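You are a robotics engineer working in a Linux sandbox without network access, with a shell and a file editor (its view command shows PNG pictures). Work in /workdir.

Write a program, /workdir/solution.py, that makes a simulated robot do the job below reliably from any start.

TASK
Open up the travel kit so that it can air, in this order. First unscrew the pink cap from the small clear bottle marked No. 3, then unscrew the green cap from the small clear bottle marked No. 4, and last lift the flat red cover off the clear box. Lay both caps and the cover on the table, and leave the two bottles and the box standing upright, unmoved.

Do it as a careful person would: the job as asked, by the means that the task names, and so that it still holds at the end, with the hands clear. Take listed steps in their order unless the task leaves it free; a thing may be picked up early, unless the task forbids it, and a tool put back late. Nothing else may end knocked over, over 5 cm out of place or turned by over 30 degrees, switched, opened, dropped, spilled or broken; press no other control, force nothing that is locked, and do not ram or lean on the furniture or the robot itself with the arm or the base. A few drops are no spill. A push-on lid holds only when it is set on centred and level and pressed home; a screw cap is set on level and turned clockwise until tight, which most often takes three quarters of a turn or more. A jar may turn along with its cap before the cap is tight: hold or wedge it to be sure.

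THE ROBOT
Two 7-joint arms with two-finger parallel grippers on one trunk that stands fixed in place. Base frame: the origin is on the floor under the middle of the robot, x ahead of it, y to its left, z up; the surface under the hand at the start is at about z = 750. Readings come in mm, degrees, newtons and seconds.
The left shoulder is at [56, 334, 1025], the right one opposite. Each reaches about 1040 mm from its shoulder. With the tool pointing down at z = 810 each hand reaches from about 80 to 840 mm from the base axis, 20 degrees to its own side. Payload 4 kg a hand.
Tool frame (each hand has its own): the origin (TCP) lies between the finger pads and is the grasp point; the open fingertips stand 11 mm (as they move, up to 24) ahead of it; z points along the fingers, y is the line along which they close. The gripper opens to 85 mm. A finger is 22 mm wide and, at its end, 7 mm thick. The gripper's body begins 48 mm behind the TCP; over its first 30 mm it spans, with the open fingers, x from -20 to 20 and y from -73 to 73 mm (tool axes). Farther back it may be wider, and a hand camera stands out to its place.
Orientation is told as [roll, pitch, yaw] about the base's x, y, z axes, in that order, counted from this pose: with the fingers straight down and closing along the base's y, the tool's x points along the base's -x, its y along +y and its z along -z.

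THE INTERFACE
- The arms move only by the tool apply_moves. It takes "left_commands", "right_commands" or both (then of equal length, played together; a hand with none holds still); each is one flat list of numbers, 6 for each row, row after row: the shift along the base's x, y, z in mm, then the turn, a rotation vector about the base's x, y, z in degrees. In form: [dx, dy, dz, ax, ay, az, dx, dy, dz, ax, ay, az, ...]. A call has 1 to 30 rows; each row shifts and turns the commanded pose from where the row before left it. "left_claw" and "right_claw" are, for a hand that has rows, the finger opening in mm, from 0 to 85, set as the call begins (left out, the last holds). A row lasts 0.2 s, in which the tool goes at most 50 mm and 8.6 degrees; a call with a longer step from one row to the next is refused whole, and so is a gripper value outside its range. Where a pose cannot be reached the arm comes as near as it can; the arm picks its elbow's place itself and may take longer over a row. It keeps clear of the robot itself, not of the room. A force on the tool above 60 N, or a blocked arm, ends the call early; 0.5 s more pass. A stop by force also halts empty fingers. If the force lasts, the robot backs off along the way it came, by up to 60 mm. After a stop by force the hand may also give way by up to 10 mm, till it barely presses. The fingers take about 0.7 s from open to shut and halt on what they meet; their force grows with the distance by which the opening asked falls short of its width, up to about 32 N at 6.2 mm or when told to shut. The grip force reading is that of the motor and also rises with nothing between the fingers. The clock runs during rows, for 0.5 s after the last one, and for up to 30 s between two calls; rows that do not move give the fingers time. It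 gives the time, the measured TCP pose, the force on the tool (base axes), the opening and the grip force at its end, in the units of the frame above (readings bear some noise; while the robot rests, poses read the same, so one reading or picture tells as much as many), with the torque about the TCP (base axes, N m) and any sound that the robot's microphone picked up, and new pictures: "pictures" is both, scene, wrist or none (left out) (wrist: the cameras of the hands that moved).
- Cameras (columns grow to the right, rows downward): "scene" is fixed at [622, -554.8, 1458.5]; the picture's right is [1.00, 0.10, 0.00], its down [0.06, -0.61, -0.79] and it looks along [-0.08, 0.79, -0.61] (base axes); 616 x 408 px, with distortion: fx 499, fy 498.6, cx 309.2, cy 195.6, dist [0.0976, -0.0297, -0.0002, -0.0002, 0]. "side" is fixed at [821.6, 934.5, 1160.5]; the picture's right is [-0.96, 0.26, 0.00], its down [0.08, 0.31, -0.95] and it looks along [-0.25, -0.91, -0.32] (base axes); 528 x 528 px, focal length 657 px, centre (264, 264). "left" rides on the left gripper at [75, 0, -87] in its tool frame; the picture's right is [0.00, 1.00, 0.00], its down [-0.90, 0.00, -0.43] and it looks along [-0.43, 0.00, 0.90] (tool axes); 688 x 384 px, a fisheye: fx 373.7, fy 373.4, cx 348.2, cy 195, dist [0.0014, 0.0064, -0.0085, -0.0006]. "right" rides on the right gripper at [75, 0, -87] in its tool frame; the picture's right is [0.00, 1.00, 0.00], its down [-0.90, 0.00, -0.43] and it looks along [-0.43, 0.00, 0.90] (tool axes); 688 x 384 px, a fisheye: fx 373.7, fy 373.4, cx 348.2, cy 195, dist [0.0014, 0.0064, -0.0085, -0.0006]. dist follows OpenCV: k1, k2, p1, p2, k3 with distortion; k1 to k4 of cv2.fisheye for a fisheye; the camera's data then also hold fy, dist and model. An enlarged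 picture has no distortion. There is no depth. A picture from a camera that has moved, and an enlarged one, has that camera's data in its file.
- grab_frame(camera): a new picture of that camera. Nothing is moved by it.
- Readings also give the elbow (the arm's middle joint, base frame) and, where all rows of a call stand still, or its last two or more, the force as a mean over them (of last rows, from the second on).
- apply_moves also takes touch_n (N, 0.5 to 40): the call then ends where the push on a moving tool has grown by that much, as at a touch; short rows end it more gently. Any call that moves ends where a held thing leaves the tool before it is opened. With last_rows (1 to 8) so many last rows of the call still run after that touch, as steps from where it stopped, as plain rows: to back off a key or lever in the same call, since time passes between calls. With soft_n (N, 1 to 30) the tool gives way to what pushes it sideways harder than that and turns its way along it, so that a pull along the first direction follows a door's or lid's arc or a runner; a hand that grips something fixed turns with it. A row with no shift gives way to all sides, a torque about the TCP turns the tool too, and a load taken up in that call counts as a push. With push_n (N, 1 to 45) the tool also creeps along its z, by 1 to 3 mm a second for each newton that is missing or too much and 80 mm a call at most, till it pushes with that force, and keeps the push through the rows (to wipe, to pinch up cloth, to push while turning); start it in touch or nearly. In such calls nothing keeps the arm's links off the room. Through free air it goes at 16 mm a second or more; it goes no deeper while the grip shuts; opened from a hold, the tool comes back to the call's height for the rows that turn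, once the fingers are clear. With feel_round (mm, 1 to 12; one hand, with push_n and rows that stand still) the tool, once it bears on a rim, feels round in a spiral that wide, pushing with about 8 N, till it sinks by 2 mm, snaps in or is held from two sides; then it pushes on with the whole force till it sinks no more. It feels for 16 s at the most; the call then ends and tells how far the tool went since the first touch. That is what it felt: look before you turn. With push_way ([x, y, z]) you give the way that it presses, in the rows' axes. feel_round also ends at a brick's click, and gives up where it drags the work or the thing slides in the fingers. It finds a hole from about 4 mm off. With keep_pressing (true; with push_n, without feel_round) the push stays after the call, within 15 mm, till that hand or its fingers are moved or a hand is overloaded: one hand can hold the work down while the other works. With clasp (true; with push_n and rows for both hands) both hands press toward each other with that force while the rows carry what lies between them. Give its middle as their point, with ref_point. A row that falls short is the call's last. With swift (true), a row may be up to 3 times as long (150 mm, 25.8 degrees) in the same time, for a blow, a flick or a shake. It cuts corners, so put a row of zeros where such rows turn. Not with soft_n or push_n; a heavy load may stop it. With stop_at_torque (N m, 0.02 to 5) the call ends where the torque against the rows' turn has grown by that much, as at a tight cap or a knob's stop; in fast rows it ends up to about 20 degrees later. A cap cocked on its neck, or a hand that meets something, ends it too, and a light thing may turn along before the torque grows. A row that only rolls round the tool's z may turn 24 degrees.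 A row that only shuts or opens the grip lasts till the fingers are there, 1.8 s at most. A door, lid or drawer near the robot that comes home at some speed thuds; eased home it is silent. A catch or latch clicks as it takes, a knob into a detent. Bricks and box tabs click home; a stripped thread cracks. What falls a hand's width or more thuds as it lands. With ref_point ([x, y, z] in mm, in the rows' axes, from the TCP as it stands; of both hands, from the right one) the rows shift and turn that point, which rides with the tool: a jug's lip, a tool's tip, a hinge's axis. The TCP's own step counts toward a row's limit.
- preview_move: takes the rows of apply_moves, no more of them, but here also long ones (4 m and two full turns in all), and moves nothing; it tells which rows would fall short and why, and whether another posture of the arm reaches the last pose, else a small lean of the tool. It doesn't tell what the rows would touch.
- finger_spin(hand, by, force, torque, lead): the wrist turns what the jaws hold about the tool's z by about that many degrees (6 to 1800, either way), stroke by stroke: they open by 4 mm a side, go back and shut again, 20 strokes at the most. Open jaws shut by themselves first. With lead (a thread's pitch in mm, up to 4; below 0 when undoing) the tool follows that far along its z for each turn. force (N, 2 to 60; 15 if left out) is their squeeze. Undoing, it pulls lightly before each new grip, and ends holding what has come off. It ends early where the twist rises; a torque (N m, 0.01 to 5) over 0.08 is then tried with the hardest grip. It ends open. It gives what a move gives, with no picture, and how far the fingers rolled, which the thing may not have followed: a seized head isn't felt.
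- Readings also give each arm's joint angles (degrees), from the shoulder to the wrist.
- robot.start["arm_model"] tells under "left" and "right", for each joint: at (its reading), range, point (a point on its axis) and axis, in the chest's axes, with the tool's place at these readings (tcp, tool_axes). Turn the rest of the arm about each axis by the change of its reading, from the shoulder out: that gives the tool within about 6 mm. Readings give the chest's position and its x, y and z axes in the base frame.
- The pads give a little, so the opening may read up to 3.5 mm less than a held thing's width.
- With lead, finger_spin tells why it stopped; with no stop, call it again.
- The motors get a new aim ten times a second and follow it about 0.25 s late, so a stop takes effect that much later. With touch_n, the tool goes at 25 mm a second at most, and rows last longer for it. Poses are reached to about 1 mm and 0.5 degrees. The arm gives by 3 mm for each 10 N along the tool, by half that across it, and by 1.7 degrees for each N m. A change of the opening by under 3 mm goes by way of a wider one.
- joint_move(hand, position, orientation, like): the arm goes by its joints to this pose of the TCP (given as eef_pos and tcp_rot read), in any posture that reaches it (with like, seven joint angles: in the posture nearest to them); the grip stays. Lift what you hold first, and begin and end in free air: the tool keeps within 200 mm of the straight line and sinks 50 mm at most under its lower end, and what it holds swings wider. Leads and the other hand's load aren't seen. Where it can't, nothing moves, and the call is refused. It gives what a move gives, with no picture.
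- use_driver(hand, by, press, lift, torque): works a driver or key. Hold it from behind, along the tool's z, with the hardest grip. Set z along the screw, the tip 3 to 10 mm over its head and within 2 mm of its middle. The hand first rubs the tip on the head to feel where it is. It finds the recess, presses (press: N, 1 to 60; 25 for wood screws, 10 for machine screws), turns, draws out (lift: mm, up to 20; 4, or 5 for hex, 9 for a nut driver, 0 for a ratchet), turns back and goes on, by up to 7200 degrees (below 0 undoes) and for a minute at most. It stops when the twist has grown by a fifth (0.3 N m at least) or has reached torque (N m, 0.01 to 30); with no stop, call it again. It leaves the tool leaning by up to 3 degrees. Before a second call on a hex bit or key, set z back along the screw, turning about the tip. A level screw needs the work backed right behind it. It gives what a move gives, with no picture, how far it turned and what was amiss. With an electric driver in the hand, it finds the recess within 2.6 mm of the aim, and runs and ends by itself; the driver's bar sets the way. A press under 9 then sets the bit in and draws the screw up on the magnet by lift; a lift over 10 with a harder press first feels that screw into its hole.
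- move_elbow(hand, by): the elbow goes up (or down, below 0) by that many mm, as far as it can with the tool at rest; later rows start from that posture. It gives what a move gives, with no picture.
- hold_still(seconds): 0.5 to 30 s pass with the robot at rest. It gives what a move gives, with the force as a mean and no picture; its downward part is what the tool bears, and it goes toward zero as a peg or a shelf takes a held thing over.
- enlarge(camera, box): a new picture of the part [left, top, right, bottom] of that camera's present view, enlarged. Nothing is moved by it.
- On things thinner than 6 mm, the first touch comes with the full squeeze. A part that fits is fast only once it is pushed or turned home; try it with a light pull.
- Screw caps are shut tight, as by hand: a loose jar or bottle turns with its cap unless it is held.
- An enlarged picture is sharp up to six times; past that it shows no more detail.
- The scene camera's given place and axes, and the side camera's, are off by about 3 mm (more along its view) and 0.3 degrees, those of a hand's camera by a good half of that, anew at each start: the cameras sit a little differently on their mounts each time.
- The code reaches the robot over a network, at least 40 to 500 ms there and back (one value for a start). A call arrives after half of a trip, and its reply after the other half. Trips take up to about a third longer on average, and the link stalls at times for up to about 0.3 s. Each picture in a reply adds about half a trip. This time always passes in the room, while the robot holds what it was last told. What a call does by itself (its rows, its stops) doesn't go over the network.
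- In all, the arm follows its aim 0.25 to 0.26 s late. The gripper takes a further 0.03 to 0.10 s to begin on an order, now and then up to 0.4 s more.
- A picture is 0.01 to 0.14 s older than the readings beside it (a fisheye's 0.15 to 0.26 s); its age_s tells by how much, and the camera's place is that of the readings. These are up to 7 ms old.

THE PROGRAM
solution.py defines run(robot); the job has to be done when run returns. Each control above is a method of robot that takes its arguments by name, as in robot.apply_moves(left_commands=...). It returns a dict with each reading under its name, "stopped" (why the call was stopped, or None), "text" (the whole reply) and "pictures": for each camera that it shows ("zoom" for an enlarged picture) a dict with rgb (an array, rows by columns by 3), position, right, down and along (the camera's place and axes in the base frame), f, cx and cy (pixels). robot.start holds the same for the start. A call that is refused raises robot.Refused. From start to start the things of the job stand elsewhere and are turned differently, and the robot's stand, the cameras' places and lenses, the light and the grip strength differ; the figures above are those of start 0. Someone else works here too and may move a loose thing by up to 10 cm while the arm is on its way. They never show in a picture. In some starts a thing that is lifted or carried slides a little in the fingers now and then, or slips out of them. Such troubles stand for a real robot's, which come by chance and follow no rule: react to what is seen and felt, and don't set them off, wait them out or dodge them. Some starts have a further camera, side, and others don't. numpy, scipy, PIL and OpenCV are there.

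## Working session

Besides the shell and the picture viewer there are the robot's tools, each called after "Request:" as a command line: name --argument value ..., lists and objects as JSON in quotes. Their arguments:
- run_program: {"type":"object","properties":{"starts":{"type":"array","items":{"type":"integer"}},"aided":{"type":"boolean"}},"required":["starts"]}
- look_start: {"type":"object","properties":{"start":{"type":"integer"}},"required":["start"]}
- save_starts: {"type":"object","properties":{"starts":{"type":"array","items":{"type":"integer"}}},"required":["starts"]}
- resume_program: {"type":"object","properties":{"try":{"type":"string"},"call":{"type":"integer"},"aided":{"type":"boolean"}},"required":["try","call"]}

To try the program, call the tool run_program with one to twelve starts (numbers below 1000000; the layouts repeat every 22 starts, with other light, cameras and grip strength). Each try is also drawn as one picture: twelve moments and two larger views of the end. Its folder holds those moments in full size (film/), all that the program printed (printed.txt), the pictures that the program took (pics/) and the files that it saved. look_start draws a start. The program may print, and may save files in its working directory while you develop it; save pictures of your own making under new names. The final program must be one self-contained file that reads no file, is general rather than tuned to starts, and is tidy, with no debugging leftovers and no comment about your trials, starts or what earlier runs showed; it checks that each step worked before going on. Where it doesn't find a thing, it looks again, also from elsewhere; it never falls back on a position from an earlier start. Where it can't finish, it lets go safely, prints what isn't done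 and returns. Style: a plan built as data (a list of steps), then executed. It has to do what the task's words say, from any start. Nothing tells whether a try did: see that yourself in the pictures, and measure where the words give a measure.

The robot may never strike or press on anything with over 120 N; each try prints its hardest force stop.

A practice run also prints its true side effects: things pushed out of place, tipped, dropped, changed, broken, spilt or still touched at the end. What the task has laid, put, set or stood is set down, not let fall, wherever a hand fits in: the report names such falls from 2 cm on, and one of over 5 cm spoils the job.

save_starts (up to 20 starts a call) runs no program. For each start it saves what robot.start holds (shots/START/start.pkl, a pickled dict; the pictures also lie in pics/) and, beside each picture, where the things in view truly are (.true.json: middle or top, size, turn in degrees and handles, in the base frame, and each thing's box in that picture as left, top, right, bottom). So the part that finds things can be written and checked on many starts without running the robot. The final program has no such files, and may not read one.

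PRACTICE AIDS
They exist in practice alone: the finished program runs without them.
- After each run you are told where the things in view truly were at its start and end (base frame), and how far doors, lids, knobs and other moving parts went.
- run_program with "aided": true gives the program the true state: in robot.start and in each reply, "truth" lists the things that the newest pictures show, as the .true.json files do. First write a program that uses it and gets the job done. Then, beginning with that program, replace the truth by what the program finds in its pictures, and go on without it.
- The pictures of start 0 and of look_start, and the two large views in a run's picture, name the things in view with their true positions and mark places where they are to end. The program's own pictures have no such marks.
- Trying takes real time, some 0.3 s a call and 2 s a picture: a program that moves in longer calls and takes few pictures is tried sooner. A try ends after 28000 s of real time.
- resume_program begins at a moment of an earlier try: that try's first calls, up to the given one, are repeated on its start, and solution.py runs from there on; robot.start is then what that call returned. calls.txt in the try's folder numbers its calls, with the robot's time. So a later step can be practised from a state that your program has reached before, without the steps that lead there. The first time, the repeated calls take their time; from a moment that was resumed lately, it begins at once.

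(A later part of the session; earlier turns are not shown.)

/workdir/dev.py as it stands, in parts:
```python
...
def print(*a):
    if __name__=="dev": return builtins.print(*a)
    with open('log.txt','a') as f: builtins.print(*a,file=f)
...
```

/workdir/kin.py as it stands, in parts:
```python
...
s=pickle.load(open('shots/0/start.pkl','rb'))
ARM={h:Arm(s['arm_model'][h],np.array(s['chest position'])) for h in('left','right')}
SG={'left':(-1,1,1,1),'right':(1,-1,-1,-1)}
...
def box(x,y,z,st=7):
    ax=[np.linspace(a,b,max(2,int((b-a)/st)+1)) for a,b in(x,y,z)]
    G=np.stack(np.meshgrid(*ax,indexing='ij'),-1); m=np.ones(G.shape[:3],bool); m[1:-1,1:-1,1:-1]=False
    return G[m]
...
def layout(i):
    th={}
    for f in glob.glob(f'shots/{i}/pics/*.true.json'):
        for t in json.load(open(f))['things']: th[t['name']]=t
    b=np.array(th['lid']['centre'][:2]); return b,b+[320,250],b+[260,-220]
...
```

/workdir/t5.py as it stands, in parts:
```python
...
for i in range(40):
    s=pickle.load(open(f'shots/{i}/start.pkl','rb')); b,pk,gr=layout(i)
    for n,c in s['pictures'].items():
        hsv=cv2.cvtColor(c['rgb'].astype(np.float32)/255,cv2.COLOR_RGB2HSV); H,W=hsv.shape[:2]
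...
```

View /workdir/m0.png

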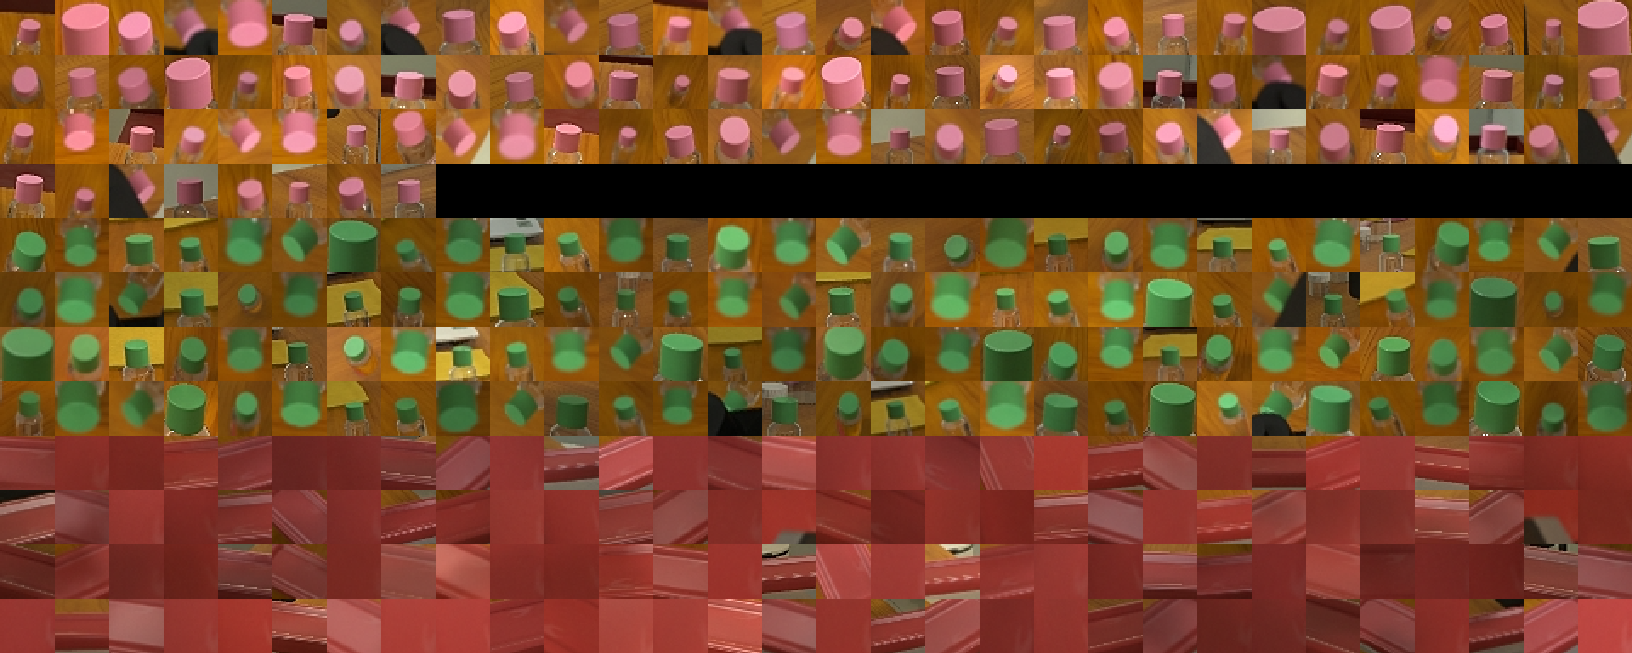

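```bash
cd /workdir; cat > p_head.py <<'E'
"""Open the travel kit: unscrew the pink cap, then the green cap, then lift the cover off the box.

One hand holds each bottle or the box on the table while the other takes the top off and lays it down.
Lengths are in mm, angles in degrees, forces in newtons, all in the robot's base frame.
"""
from collections import namedtuple

import cv2
import numpy as np
from scipy.optimize import least_squares
from scipy.spatial.transform import Rotation

TABLE = 750.0
UP = np.array([0.0, 0.0, 1.0])
SIDE = {"left": 1, "right": -1}
OTHER = {"left": "right", "right": "left"}

E
cat > p_see.py <<'E'

# ---------------------------------------------------------------- geometry

def turn(axis, angle):
    return Rotation.from_euler(axis, angle, degrees=True).as_matrix()


def heading(azimuth):
    return turn("z", azimuth)[:, 0]


def point(xy, height=0.0):
    return np.array([xy[0], xy[1], TABLE + height])


def outline(length, width, radius, height):
    """Points round a level rectangle with rounded corners."""
    a = np.radians(np.arange(5, 360, 10))
    c, s = np.cos(a), np.sin(a)
    return np.c_[np.sign(c) * (length / 2 - radius) + radius * c,
                 np.sign(s) * (width / 2 - radius) + radius * s,
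                 np.full(len(a), height)]


# ---------------------------------------------------------------- seeing

Look = namedtuple("Look", "shape is_round hue saturation value")
Seen = namedtuple("Seen", "xy yaw score")

CAP_SHAPE = np.vstack([outline(26, 26, 13, -11), outline(26, 26, 13, 10), outline(23, 23, 11.5, 11.2)])
COVER_SHAPE = np.vstack([outline(170, 98, 27, -8.5), outline(170, 98, 27, 3), outline(160, 88, 22, 8.5)])
LOOKS = {
    "pink": Look(CAP_SHAPE, True, (-50, 13), (0.18, 0.66), 0.28),
    "green": Look(CAP_SHAPE, True, (76, 165), (0.27, 1.0), 0.10),
    "cover": Look(COVER_SHAPE, False, (-25, 17), (0.25, 1.0), 0.13),
}
WOOD = Look(None, None, (21, 46), (0.45, 1.0), 0.15)
NORMALS = np.array([heading(a)[:2] for a in range(0, 360, 4)])


class View:
    """One picture with its camera."""

    def __init__(self, picture):
        self.origin = np.array(picture["position"], float)
        self.axes = np.array([picture["right"], picture["down"], picture["along"]], float)
        self.matrix = np.array([[picture["f"], 0, picture["cx"] - 0.5],
                                [0, picture.get("fy", picture["f"]), picture["cy"] - 0.5],
                                [0, 0, 1.0]])
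        self.dist = np.array(picture.get("dist", np.zeros(4)), float)
        self.lens = cv2.fisheye if picture.get("model") == "fisheye" else cv2
        rgb = cv2.GaussianBlur(np.asarray(picture["rgb"], np.float32) / 255, (0, 0), 0.6)
        hue, self.saturation, self.value = cv2.split(cv2.cvtColor(rgb, cv2.COLOR_RGB2HSV))
        self.hue = (hue + 90) % 360 - 90
        self.size = np.array(hue.shape[::-1])
        self.masks = {}

    def pixels(self, points):
        """Where these points show, and which of them are in the picture."""
        local = (points - self.origin) @ self.axes.T
        ahead = local[:, 2] > 0.4 * np.linalg.norm(local, axis=1)
        local[~ahead] = UP
        uv = self.lens.projectPoints(local[:, None], np.zeros(3), np.zeros(3), self.matrix, self.dist)[0][:, 0]
        return uv, ahead & np.all((uv > -0.5) & (uv < self.size - 0.5), axis=1)

    def rays(self, uv):
        flat = self.lens.undistortPoints(np.array(uv, float)[:, None], self.matrix, self.dist)[:, 0]
        return np.c_[flat, np.ones(len(flat))] @ self.axes

    def meet(self, rays, z):
        """Where these lines of sight meet the level plane at z."""
        return self.origin[:2] + rays[:, :2] * ((z - self.origin[2]) / rays[:, 2:])

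    def mask(self, look):
        if look.hue not in self.masks:
            on = ((self.hue > look.hue[0]) & (self.hue < look.hue[1]) & (self.value > look.value)
                  & (self.saturation > look.saturation[0]) & (self.saturation <= look.saturation[1]))
            self.masks[look.hue] = cv2.morphologyEx(on.astype(np.uint8), cv2.MORPH_OPEN, np.ones((3, 3), np.uint8))
        return self.masks[look.hue]

    def match(self, look, xy, yaw, height):
        """How well (0 to 1) the thing's colour fills its outline there, and nothing round it."""
        uv, shown = self.pixels(look.shape @ turn("z", yaw).T + point(xy, height))
        if shown.mean() < 0.4:
            return 0.0
        inside = np.zeros(self.hue.shape, np.uint8)
        cv2.fillConvexPoly(inside, cv2.convexHull(np.int32(uv * 16)), 1, shift=4)
        reach = 2 * int(1 + 0.15 * np.sqrt(inside.sum())) + 1
        round_it = cv2.dilate(inside, np.ones((reach, reach), np.uint8))
        mask = self.mask(look)
        return float((mask & inside).sum() / max(1, ((mask & round_it) | inside).sum()))

    def find(self, look, height):
        """Fit the thing's outline, its middle at this height, to each patch of its colour."""
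        z = TABLE + height
        span = np.ptp(look.shape[:, 1])
        found = []
        for contour in cv2.findContours(self.mask(look), cv2.RETR_EXTERNAL, cv2.CHAIN_APPROX_NONE)[0]:
            uv = contour[:, 0]
            rays = self.rays(uv)
            if len(uv) < 16 or rays[:, 2].max() > -0.1:
                continue
            edge = self.meet(rays, z)
            middle, sides, yaw = cv2.minAreaRect(np.float32(edge))
            if not (0.6 * span < min(sides) < 2 * span and in_reach(middle)):
                continue
            edge = edge[np.all((uv > 1) & (uv < self.size - 2), axis=1)]
            if len(edge) < 16:
                continue
            edge = edge[::1 + len(edge) // 200]
            turns = [0.0] if look.is_round else [yaw, yaw + 90]
            fits = [least_squares(self.misfit, [*middle, t, 0.0], args=(look, edge, z), loss="cauchy",
                                  f_scale=span / 40, max_nfev=40) for t in turns]
            x, y, yaw, _ = min(fits, key=lambda fit: fit.cost).x
            yaw = 0.0 if look.is_round else (yaw + 90) % 180 - 90
            found.append(Seen(np.array([x, y]), yaw, self.match(look, (x, y), yaw, height)))
        return found

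    def misfit(self, guess, look, edge, z):
        """Distances of edge points from the thing's outline as it falls on the plane at z."""
        x, y, yaw, swell = guess
        yaw = 0.0 if look.is_round else yaw
        shadow = self.meet(look.shape @ turn("z", yaw).T + [x, y, z] - self.origin, z)
        normals = NORMALS @ turn("z", yaw)[:2, :2].T
        outside = (edge @ normals.T - (shadow @ normals.T).max(axis=0)).max(axis=1)
        return np.r_[outside - swell, [0.3 * swell] * (len(edge) // 2)]

    def shows_wood(self, points):
        uv, shown = self.pixels(points)
        u, v = np.where(shown[:, None], np.round(uv), 0).astype(int).T
        return shown & (self.mask(WOOD)[v, u] > 0)


def in_reach(xy):
    return xy[0] > 150 and np.hypot(xy[0] - 60, abs(xy[1]) - 330) < 980


def best_find(views, name, height):
    """The place that all these views together support best, or None."""
    look = LOOKS[name]
    rated = [(sum(v.match(look, seen.xy, seen.yaw, height) ** 2 for v in views), seen)
             for view in views for seen in view.find(look, height) if seen.score > 0.55]
    return max(rated, key=lambda r: r[0])[1] if rated else None
E
cat > t6.py <<'E'
import pickle,time,sys
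from kin import layout
exec(open('p_head.py').read()+open('p_see.py').read())
E={}
for i in range(40):
    s=pickle.load(open(f'shots/{i}/start.pkl','rb')); b,pk,gr=layout(i)
    V={n:View(c) for n,c in s['pictures'].items()}; t=time.time(); line=f'{i} {s["left_tcp_rot"]==[0,0,0]} '
    for k,p,h in(('pink',pk,73.5),('green',gr,73.5),('cover',b,59.5)):
        r=best_find(list(V.values()),k,h)
        line+=f' {k} '+('NONE' if r is None else f'{(r.xy-p).round(0)} {r.yaw:.0f} {r.score:.2f}')
        for n,v in V.items():
            for f in v.find(LOOKS[k],h):
                if np.linalg.norm(f.xy-p)<25: E.setdefault((k,n),[]).append([*(f.xy-p),f.yaw,f.score])
                elif f.score>0.45: line+=f' [false {n} {(f.xy-p).round()} {f.score:.2f}]'
    print(line,round(time.time()-t,1))
for k in sorted(E): a=np.array(E[k]); print(k,len(a),np.median(a,0).round(2),a.std(0).round(2),a[:,3].min().round(2))
E
python3 t6.py
```

```text
0 True  pink [-3.  3.] 0 0.91 [false scene [ 74. 223.] 0.47] [false scene [-32. 216.] 0.48] green [ 1. -4.] 0 0.82 cover [ 2. -1.] 1 0.98 [false right [205. 393.] 0.88] 0.8
1 True  pink [-1.  1.] 0 0.94 [false left [-352. -235.] 0.62] green [-1.  0.] 0 0.90 cover [-0.  2.] -0 0.98 [false left [126. 590.] 0.77] 0.8
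2 True  pink [6. 4.] 0 0.86 [false right [-364. -264.] 0.63] green [-2.  1.] 0 0.82 [false side [  1. -29.] 0.78] cover [2. 0.] 0 0.97 0.7
3 True  pink [1. 2.] 0 0.87 [false right [-255. -257.] 0.50] [false right [-366. -255.] 0.56] green [ 3. -1.] 0 0.71 cover [0. 1.] -0 0.96 0.8
4 True  pink [-2. -2.] 0 0.92 [false scene [-85. 160.] 0.51] [false right [-255. -255.] 0.47] [false right [-372. -249.] 0.71] [false left [-371. -238.] 0.74] green [-3.  1.] 0 0.80 cover [-1. -2.] -0 0.97 1.2
5 True  pink [6. 7.] 0 0.83 green [-1. -1.] 0 0.79 cover [-2.  1.] 0 0.98 [false scene [427. 567.] 0.76] 1.0
6 True  pink [-0.  3.] 0 0.84 [false scene [100. 355.] 0.51] [false left [-205.  646.] 0.46] green [ 3. -0.] 0 0.86 cover [2. 3.] 0 0.98 0.8
7 True  pink [1. 3.] 0 0.84 green [ 0. -0.] 0 0.84 [false side [ 11. -31.] 0.80] cover [1. 0.] 0 0.97 0.9
8 False  pink [3. 6.] 0 0.92 [false scene [-352. -251.] 0.70] [false scene [ 94. 204.] 0.50] [false scene [-11. 212.] 0.52] green [-3. -2.] 0 0.84 cover [-1.  2.] -0 0.95 0.9
9 False  pink [ 2. -3.] 0 0.85 [false right [-367. -262.] 0.64] [false side [ 195. -635.] 0.58] green [ 4. -4.] 0 0.87 cover [1. 1.] 0 0.97 1.1
10 True  pink [ 1. -1.] 0 0.88 [false left [-163.  880.] 0.48] [false left [-223.  758.] 0.53] green [-3.  2.] 0 0.81 cover [-3.  2.] 0 0.98 1.0
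11 True  pink [1. 1.] 0 0.90 [false right [-363. -258.] 0.56] green [-1.  2.] 0 0.84 cover [1. 2.] 0 0.97 0.9
12 True  pink [ 1. -3.] 0 0.83 green [ 1. -5.] 0 0.65 cover [-1. -1.] -0 0.80 0.7
13 False  pink [-0.  3.] 0 0.89 [false side [-244. -240.] 0.48] green [ 2. -1.] 0 0.74 cover [2. 1.] 0 0.95 [false right [177. 427.] 0.84] 0.8
14 True  pink [ 0. -7.] 0 0.82 [false scene [132. 404.] 0.48] [false right [-373. -254.] 0.66] green [-1. -0.] 0 0.81 cover [-0.  0.] 0 0.98 0.9
15 True  pink [3. 1.] 0 0.82 green [3. 1.] 0 0.84 cover [2. 3.] 0 0.97 0.8
16 True  pink [3. 4.] 0 0.82 green [1. 1.] 0 0.72 cover [-0.  1.] -0 0.95 [false right [167. 530.] 0.77] 0.7
17 True  pink [-8.  1.] 0 0.84 green [-1. -2.] 0 0.84 cover [-1. -2.] -0 0.97 0.6
18 True  pink [-1. -4.] 0 0.85 green [-0. -1.] 0 0.83 cover [-1.  1.] -0 0.96 [false side [369. 507.] 0.74] 0.7
19 True  pink [ 1. -3.] 0 0.91 [false left [-216.  492.] 0.47] green [-1. -0.] 0 0.80 cover [0. 0.] 0 0.97 0.7
20 True  pink [ 2. -1.] 0 0.77 [false scene [-337. -284.] 0.47] green [2. 1.] 0 0.73 cover [-2.  0.] 0 0.98 0.7
21 True  pink [-0. -1.] 0 0.87 [false right [-372. -248.] 0.69] green [0. 1.] 0 0.83 cover [1. 3.] 0 0.98 1.0
22 True  pink [-2. -2.] 0 0.87 [false right [-370. -265.] 0.68] [false left [-135.  457.] 0.46] green [-0. -2.] 0 0.79 cover [ 0. -1.] 0 0.97 [false right [195. 391.] 0.93] [false side [266. 297.] 0.58] 1.3
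23 True  pink [-2.  7.] 0 0.86 [false scene [ 208. -733.] 0.57] green [-1.  4.] 0 0.84 cover [-1.  5.] 0 0.96 [false side [340. 540.] 0.68] 1.0
24 True  pink [ 0. -3.] 0 0.92 [false scene [-258. -247.] 0.64] [false scene [-28. 455.] 0.57] [false scene [-39. 473.] 0.45] green [-1.  2.] 0 0.83 cover [-1. -1.] -2 0.93 [false left [131. 599.] 0.70] 1.2
25 True  pink [ 1. -3.] 0 0.90 [false scene [-12. 401.] 0.50] green [ 2. -4.] 0 0.83 cover [-2.  1.] 0 0.97 [false right [193. 447.] 0.80] 1.2
26 False  pink [-2. -3.] 0 0.85 green [-1. -2.] 0 0.84 cover [-1.  2.] 0 0.98 0.9
27 True  pink [-2.  0.] 0 0.89 [false right [-365. -257.] 0.54] [false left [-161.  448.] 0.46] [false left [-365. -237.] 0.71] green [ 2. -2.] 0 0.76 cover [3. 1.] -0 0.96 1.4
28 True  pink [ 2. -1.] 0 0.82 [false right [-253. -264.] 0.52] [false left [-66. 488.] 0.53] [false left [-152.  412.] 0.51] [false left [-362. -242.] 0.57] green [ 0. -2.] 0 0.84 cover [ 1. -0.] -0 0.97 1.0
29 True  pink [1. 5.] 0 0.81 [false scene [ 80. 368.] 0.50] green [-4.  1.] 0 0.83 cover [-1.  4.] -0 0.96 0.8
30 True  pink [-0. -1.] 0 0.85 [false left [-77. 521.] 0.77] [false left [-115.  493.] 0.49] green [ 1. -1.] 0 0.70 cover [ 1. -2.] 1 0.95 0.9
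31 True  pink [ 4. -0.] 0 0.90 green [-2. -2.] 0 0.81 cover [2. 1.] 0 0.96 0.8
32 True  pink [ 2. -4.] 0 0.84 green [ 5. -1.] 0 0.82 cover [3. 5.] 1 0.96 0.6
33 True  pink [ 1. -0.] 0 0.83 [false right [-261. -258.] 0.57] [false left [-266. -203.] 0.51] green [-2. -1.] 0 0.85 cover [-1.  1.] 0 0.97 [false side [125. 437.] 0.57] 0.7
34 True  pink [1. 4.] 0 0.86 green [ 2. -1.] 0 0.87 cover [0. 3.] -0 0.98 [false side [329. 353.] 0.58] 0.8
35 True  pink [-5. -2.] 0 0.85 [false right [-377. -252.] 0.61] green [-1. -2.] 0 0.83 cover [-1.  0.] 0 0.94 1.1
36 True  pink [ 8. -2.] 0 0.85 [false left [-267.  626.] 0.49] green [-2. -2.] 0 0.78 cover [-1. -3.] 0 0.96 1.0
37 False  pink [ 8. 11.] 0 0.84 [false right [-371. -251.] 0.57] green [2. 1.] 0 0.86 cover [-0.  2.] 0 0.97 1.0
38 False  pink [-7.  5.] 0 0.82 [false side [-249.  159.] 0.58] green [-0.  0.] 0 0.79 cover [-1. -1.] -0 0.95 [false right [189. 547.] 0.89] 0.9
39 True  pink [2. 0.] 0 0.85 green [ 3. -2.] 0 0.79 cover [ 2. -0.] -0 0.98 0.7
('cover', 'left') 28 [-0.36 -0.5  -0.28  0.96] [2.26 2.82 0.17 0.25] 0.0
('cover', 'right') 40 [-0.28  1.14  0.22  0.97] [1.85 1.53 0.18 0.04] 0.74
('cover', 'scene') 40 [1.49 1.04 0.22 0.96] [4.98 4.28 0.42 0.01] 0.93
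('cover', 'side') 40 [-0.98 -0.13 -0.02  0.95] [2.58 6.07 1.03 0.02] 0.92
('green', 'left') 18 [ 0.79 -0.71  0.    0.73] [3.25 4.   0.   0.07] 0.57
('green', 'right') 39 [-0.71 -0.42  0.    0.82] [2.31 1.56 0.   0.13] 0.0
('green', 'scene') 40 [1.39 0.59 0.   0.71] [4.3  4.89 0.   0.05] 0.63
('green', 'side') 38 [ 0.07 -0.61  0.    0.78] [2.71 5.94 0.   0.09] 0.56
('pink', 'left') 18 [0.19 0.18 0.   0.85] [2.67 4.4  0.   0.39] 0.0
('pink', 'right') 15 [-1.27  0.89  0.    0.64] [3.03 2.67 0.   0.16] 0.36
('pink', 'scene') 40 [1.05 0.96 0.   0.82] [4.34 4.68 0.   0.06] 0.69
('pink', 'side') 39 [ 0.48 -0.34  0.    0.86] [3.6  6.23 0.   0.05] 0.75
```

```bash
cd /workdir; ls; echo; cat p_head.py; echo ------; cat p_see.py; echo ------; cat dev.py
```

```text
dev.py
e2.py
e3.py
e4.py
e5.py
e6.py
e7.py
kin.py
last.sh
m0.png
m1.png
mk.sh
mont.py
p_head.py
p_see.py
pics
runs
shots
solution.py
start0
t1.py
t2.py
t3.py
t4.py
t5.py
t6.py
tab.py

"""Open the travel kit: unscrew the pink cap, then the green cap, then lift the cover off the box.

One hand holds each bottle or the box on the table while the other takes the top off and lays it down.
Lengths are in mm, angles in degrees, forces in newtons, all in the robot's base frame.
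"""
from collections import namedtuple

import cv2
import numpy as np
from scipy.optimize import least_squares
from scipy.spatial.transform import Rotation

TABLE = 750.0
UP = np.array([0.0, 0.0, 1.0])
SIDE = {"left": 1, "right": -1}
OTHER = {"left": "right", "right": "left"}

------

# ---------------------------------------------------------------- geometry

def turn(axis, angle):
    return Rotation.from_euler(axis, angle, degrees=True).as_matrix()


def heading(azimuth):
    return turn("z", azimuth)[:, 0]


def point(xy, height=0.0):
    return np.array([xy[0], xy[1], TABLE + height])


def outline(length, width, radius, height):
    """Points round a level rectangle with rounded corners."""
    a = np.radians(np.arange(5, 360, 10))
    c, s = np.cos(a), np.sin(a)
    return np.c_[np.sign(c) * (length / 2 - radius) + radius * c,
                 np.sign(s) * (width / 2 - radius) + radius * s,
                 np.full(len(a), height)]


# ---------------------------------------------------------------- seeing

Look = namedtuple("Look", "shape is_round hue saturation value")
Seen = namedtuple("Seen", "xy yaw score")

CAP_SHAPE = np.vstack([outline(26, 26, 13, -11), outline(26, 26, 13, 10), outline(23, 23, 11.5, 11.2)])
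COVER_SHAPE = np.vstack([outline(170, 98, 27, -8.5), outline(170, 98, 27, 3), outline(160, 88, 22, 8.5)])
LOOKS = {
    "pink": Look(CAP_SHAPE, True, (-50, 13), (0.18, 0.66), 0.28),
    "green": Look(CAP_SHAPE, True, (76, 165), (0.27, 1.0), 0.10),
    "cover": Look(COVER_SHAPE, False, (-25, 17), (0.25, 1.0), 0.13),
}
WOOD = Look(None, None, (21, 46), (0.45, 1.0), 0.15)
NORMALS = np.array([heading(a)[:2] for a in range(0, 360, 4)])


class View:
    """One picture with its camera."""

    def __init__(self, picture):
        self.origin = np.array(picture["position"], float)
        self.axes = np.array([picture["right"], picture["down"], picture["along"]], float)
        self.matrix = np.array([[picture["f"], 0, picture["cx"] - 0.5],
                                [0, picture.get("fy", picture["f"]), picture["cy"] - 0.5],
                                [0, 0, 1.0]])
        self.dist = np.array(picture.get("dist", np.zeros(4)), float)
        self.lens = cv2.fisheye if picture.get("model") == "fisheye" else cv2
        rgb = cv2.GaussianBlur(np.asarray(picture["rgb"], np.float32) / 255, (0, 0), 0.6)
        hue, self.saturation, self.value = cv2.split(cv2.cvtColor(rgb, cv2.COLOR_RGB2HSV))
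        self.hue = (hue + 90) % 360 - 90
        self.size = np.array(hue.shape[::-1])
        self.masks = {}

    def pixels(self, points):
        """Where these points show, and which of them are in the picture."""
        local = (points - self.origin) @ self.axes.T
        ahead = local[:, 2] > 0.4 * np.linalg.norm(local, axis=1)
        local[~ahead] = UP
        uv = self.lens.projectPoints(local[:, None], np.zeros(3), np.zeros(3), self.matrix, self.dist)[0][:, 0]
        return uv, ahead & np.all((uv > -0.5) & (uv < self.size - 0.5), axis=1)

    def rays(self, uv):
        flat = self.lens.undistortPoints(np.array(uv, float)[:, None], self.matrix, self.dist)[:, 0]
        return np.c_[flat, np.ones(len(flat))] @ self.axes

    def meet(self, rays, z):
        """Where these lines of sight meet the level plane at z."""
        return self.origin[:2] + rays[:, :2] * ((z - self.origin[2]) / rays[:, 2:])

    def mask(self, look):
        if look.hue not in self.masks:
            on = ((self.hue > look.hue[0]) & (self.hue < look.hue[1]) & (self.value > look.value)
                  & (self.saturation > look.saturation[0]) & (self.saturation <= look.saturation[1]))
            self.masks[look.hue] = cv2.morphologyEx(on.astype(np.uint8), cv2.MORPH_OPEN, np.ones((3, 3), np.uint8))
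        return self.masks[look.hue]

    def match(self, look, xy, yaw, height):
        """How well (0 to 1) the thing's colour fills its outline there, and nothing round it."""
        uv, shown = self.pixels(look.shape @ turn("z", yaw).T + point(xy, height))
        if shown.mean() < 0.4:
            return 0.0
        inside = np.zeros(self.hue.shape, np.uint8)
        cv2.fillConvexPoly(inside, cv2.convexHull(np.int32(uv * 16)), 1, shift=4)
        reach = 2 * int(1 + 0.15 * np.sqrt(inside.sum())) + 1
        round_it = cv2.dilate(inside, np.ones((reach, reach), np.uint8))
        mask = self.mask(look)
        return float((mask & inside).sum() / max(1, ((mask & round_it) | inside).sum()))

    def find(self, look, height):
        """Fit the thing's outline, its middle at this height, to each patch of its colour."""
        z = TABLE + height
        span = np.ptp(look.shape[:, 1])
        found = []
        for contour in cv2.findContours(self.mask(look), cv2.RETR_EXTERNAL, cv2.CHAIN_APPROX_NONE)[0]:
            uv = contour[:, 0]
            rays = self.rays(uv)
            if len(uv) < 16 or rays[:, 2].max() > -0.1:
                continue
            edge = self.meet(rays, z)
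            middle, sides, yaw = cv2.minAreaRect(np.float32(edge))
            if not (0.6 * span < min(sides) < 2 * span and in_reach(middle)):
                continue
            edge = edge[np.all((uv > 1) & (uv < self.size - 2), axis=1)]
            if len(edge) < 16:
                continue
            edge = edge[::1 + len(edge) // 200]
            turns = [0.0] if look.is_round else [yaw, yaw + 90]
            fits = [least_squares(self.misfit, [*middle, t, 0.0], args=(look, edge, z), loss="cauchy",
                                  f_scale=span / 40, max_nfev=40) for t in turns]
            x, y, yaw, _ = min(fits, key=lambda fit: fit.cost).x
            yaw = 0.0 if look.is_round else (yaw + 90) % 180 - 90
            found.append(Seen(np.array([x, y]), yaw, self.match(look, (x, y), yaw, height)))
        return found

    def misfit(self, guess, look, edge, z):
        """Distances of edge points from the thing's outline as it falls on the plane at z."""
        x, y, yaw, swell = guess
        yaw = 0.0 if look.is_round else yaw
        shadow = self.meet(look.shape @ turn("z", yaw).T + [x, y, z] - self.origin, z)
        normals = NORMALS @ turn("z", yaw)[:2, :2].T
        outside = (edge @ normals.T - (shadow @ normals.T).max(axis=0)).max(axis=1)
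        return np.r_[outside - swell, [0.3 * swell] * (len(edge) // 2)]

    def shows_wood(self, points):
        uv, shown = self.pixels(points)
        u, v = np.where(shown[:, None], np.round(uv), 0).astype(int).T
        return shown & (self.mask(WOOD)[v, u] > 0)


def in_reach(xy):
    return xy[0] > 150 and np.hypot(xy[0] - 60, abs(xy[1]) - 330) < 980


def best_find(views, name, height):
    """The place that all these views together support best, or None."""
    look = LOOKS[name]
    rated = [(sum(v.match(look, seen.xy, seen.yaw, height) ** 2 for v in views), seen)
             for view in views for seen in view.find(look, height) if seen.score > 0.55]
    return max(rated, key=lambda r: r[0])[1] if rated else None
------
import numpy as np, cv2
from scipy.spatial.transform import Rotation as Rot
R0=np.diag([-1.,1,-1])
def Rz(a): return Rot.from_euler('z',a,degrees=True).as_matrix()
def Ry(a): return Rot.from_euler('y',a,degrees=True).as_matrix()
def Rx(a): return Rot.from_euler('x',a,degrees=True).as_matrix()
def aim(az,tilt,flip=True):
    return Rz(az)@Ry(-tilt)@R0@(Rz(180) if flip else np.eye(3))
def rpy(R): return [float(v) for v in Rot.from_matrix(R@R0).as_euler('xyz',degrees=True)]
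class Arm:
    def __init__(s,m,chest):
        s.q0=np.array(m['at']); s.lo,s.hi=np.array(m['range']).T
        s.P=np.array(m['point'])+chest; s.A=np.array(m['axis']); s.A/=np.linalg.norm(s.A,axis=1)[:,None]
        s.tcp=np.array(m['tcp'])+chest; s.T=np.array(m['tool_axes']).T
    def fk(s,q):
        R=np.eye(3); t=np.zeros(3); P=[];A=[]
        for p,a,d in zip(s.P,s.A,np.radians(np.array(q)-s.q0)):
            P.append(R@p+t); A.append(R@a)
            K=np.array([[0,-a[2],a[1]],[a[2],0,-a[0]],[-a[1],a[0],0]])
            Q=np.eye(3)+np.sin(d)*K+(1-np.cos(d))*K@K
            t=t+R@(p-Q@p); R=R@Q
        return R@s.tcp+t,R@s.T,np.array(P),np.array(A)
    def ik(s,p,R,q,n=80,margin=3):
        q=np.array(q,float)
        for i in range(n):
            p1,R1,P,A=s.fk(q)
            e=np.r_[(p-p1)/300,cv2.Rodrigues(R@R1.T)[0].ravel()]
            if np.abs(e).max()<5e-4: break
            J=np.r_[np.cross(A,p1-P).T/300,A.T]
            d=J.T@np.linalg.solve(J@J.T+2e-3*np.eye(6),e)
            d*=min(1,0.3/np.abs(d).max())
            q=np.clip(q+np.degrees(d),s.lo+margin,s.hi-margin)
        return q,np.linalg.norm(e)*300
class Bot:
    def __init__(s,robot):
        s.robot=robot; s.r=robot.start; s.cmd={}
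        if 'arm_model' in robot.start:
            s.arm={h:Arm(robot.start['arm_model'][h],np.array(robot.start['chest position'])) for h in('left','right')}
    def pose(s,h):
        return np.array(s.r[h+'_eef_pos']), Rot.from_euler('xyz',s.r[h+'_tcp_rot'],degrees=True).as_matrix()@R0
    def show(s,tag,hs=('left','right')):
        r=s.r
        for h in hs:
            print(tag,'t',r['t'],h[0],r[h+'_eef_pos'],r[h+'_tcp_rot'],'F',r[h+'_contact_force'],'T',r[h+'_ft_torque'],'w',r[h+'_width'],r[h+'_grasp_force'],'q',[int(v) for v in r[h+'_joint angles']])
        ex=[l for l in r['text'].split('\n') if not any(l.startswith(k) for k in('t:','left_','right_','chest','left joints','right joints','truth'))]
        if ex or r['stopped']: print('    !!',r['stopped'],ex)
    def rows(s,h,p,R,step,n=None):
        p0,Q=s.pose(h)
        d=np.array(p)-p0; w=Rot.from_matrix((Q if R is None else R)@Q.T).as_rotvec(degrees=True)
        if n is None: return int(max(np.linalg.norm(d)/step,np.linalg.norm(w)/8))+1
        return [float(x) for x in np.r_[d/n,w/n]]*n
    def go(s,h,p,R=None,step=40,claw=None,tag='go',wait=0,**kw):
        n=min(30-wait,s.rows(h,p,R,step))
        if claw is not None: kw[h+'_claw']=claw
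        s.r=s.robot.apply_moves(**{h+'_commands':s.rows(h,p,R,step,n)+[0.]*6*wait},**kw); s.show(tag,[h]); return s.r
    def by(s,h,d,w=(0,0,0),n=1,claw=None,tag='by',wait=0,**kw):
        if claw is not None: kw[h+'_claw']=claw
        s.r=s.robot.apply_moves(**{h+'_commands':[float(x)/n for x in list(d)+list(w)]*n+[0.]*6*wait},**kw); s.show(tag,[h]); return s.r
    def both(s,dl,dr,n=1,tag='both',wl=(0,0,0),wr=(0,0,0),wait=0,**kw):
        s.r=s.robot.apply_moves(left_commands=[float(x)/n for x in list(dl)+list(wl)]*n+[0.]*6*wait,right_commands=[float(x)/n for x in list(dr)+list(wr)]*n+[0.]*6*wait,**kw); s.show(tag); return s.r
    def jm(s,h,p,R,like=None,tag='jm'):
        kw={} if like is None else {'like':[float(v) for v in like]}
        s.r=s.robot.joint_move(hand=h,position=[float(v) for v in p],orientation=rpy(R),**kw); s.show(tag,[h]); return s.r
    def truth(s,cam='scene',names=('travel','lid')):
        r=s.robot.grab_frame(camera=cam)
        for t in r.get('truth',[]):
            if t['name'].startswith(names): print('    T',t['name'],t['centre'],t.get('yaw'),t.get('tilt'))
        return r
import builtins
def print(*a):
    if __name__=="dev": return builtins.print(*a)
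    with open('log.txt','a') as f: builtins.print(*a,file=f)
class Bot2(Bot):
    def __init__(s,robot):
        super().__init__(robot); s.cmd={h:s.pose(h) for h in('left','right')}
    def path(s,h,poses,step=40,turn=8):
        p0,Q=s.cmd[h]; out=[]
        for p,R in poses:
            p=np.array(p,float); R=Q if R is None else R
            d=p-p0; w=Rot.from_matrix(R@Q.T).as_rotvec(degrees=True)
            n=int(max(np.linalg.norm(d)/step,np.linalg.norm(w)/turn))+1
            out+=[np.r_[d/n,w/n]]*n; p0,Q=p,R
        return out,(p0,Q)
    def mv(s,h,poses,step=40,turn=8,claw=None,tag='mv',wait=0,pre=0,**kw):
        rows,end=s.path(h,poses,step,turn); rows=[np.zeros(6)]*pre+rows+[np.zeros(6)]*wait
        if claw is not None: kw[h+'_claw']=claw
        for i in range(0,len(rows),30):
            s.r=s.robot.apply_moves(**{h+'_commands':[float(x) for x in np.ravel(rows[i:i+30])]},**kw)
            if s.r['stopped']: break
        s.show(tag,[h])
        p,R=s.pose(h); e=np.linalg.norm(p-end[0]); ea=np.degrees(Rot.from_matrix(R@end[1].T).magnitude())
        if s.r['stopped'] or e>6: s.cmd[h]=(p,R); print('    off by',e.round(1),ea.round(1))
        else: s.cmd[h]=end
        return s.r
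    def claw(s,h,w,n=4,tag='claw',**kw):
        s.r=s.robot.apply_moves(**{h+'_commands':[0.]*6*n,h+'_claw':w},**kw); s.show(tag,[h]); return s.r
    def near(s,xy,cam='scene',r=120):
        q=s.robot.grab_frame(camera=cam)
        print('    T',[(t['name'][-6:],t['centre'],t.get('yaw'),t.get('tilt')) for t in q.get('truth',[]) if 'centre' in t and np.hypot(t['centre'][0]-xy[0],t['centre'][1]-xy[1])<r])
    def zoom(s,cam,p,half):
        c=s.robot.start['pictures'][cam]; d=np.array(p)-c['position']; z=d@c['along']
        u=c['cx']+c['f']*d@c['right']/z; v=c['cy']+c['f']*d@c['down']/z; k=c['f']*half/z
        H,W=c['rgb'].shape[:2]
        return s.robot.enlarge(camera=cam,box=[int(max(0,u-k)),int(max(0,v-k)),int(min(W,u+k)),int(min(H,v+k))])
def at(p,az,tilt,back):
    R=aim(az,tilt); return np.array(p,float)-back*R[:,2],R
def tr(b,xy,r=120):
    print('    T',[(t['name'][-6:],t['centre'],t.get('yaw'),t.get('tilt')) for t in b.r.get('truth',[]) if 'centre' in t and np.hypot(t['centre'][0]-xy[0],t['centre'][1]-xy[1])<r])
```

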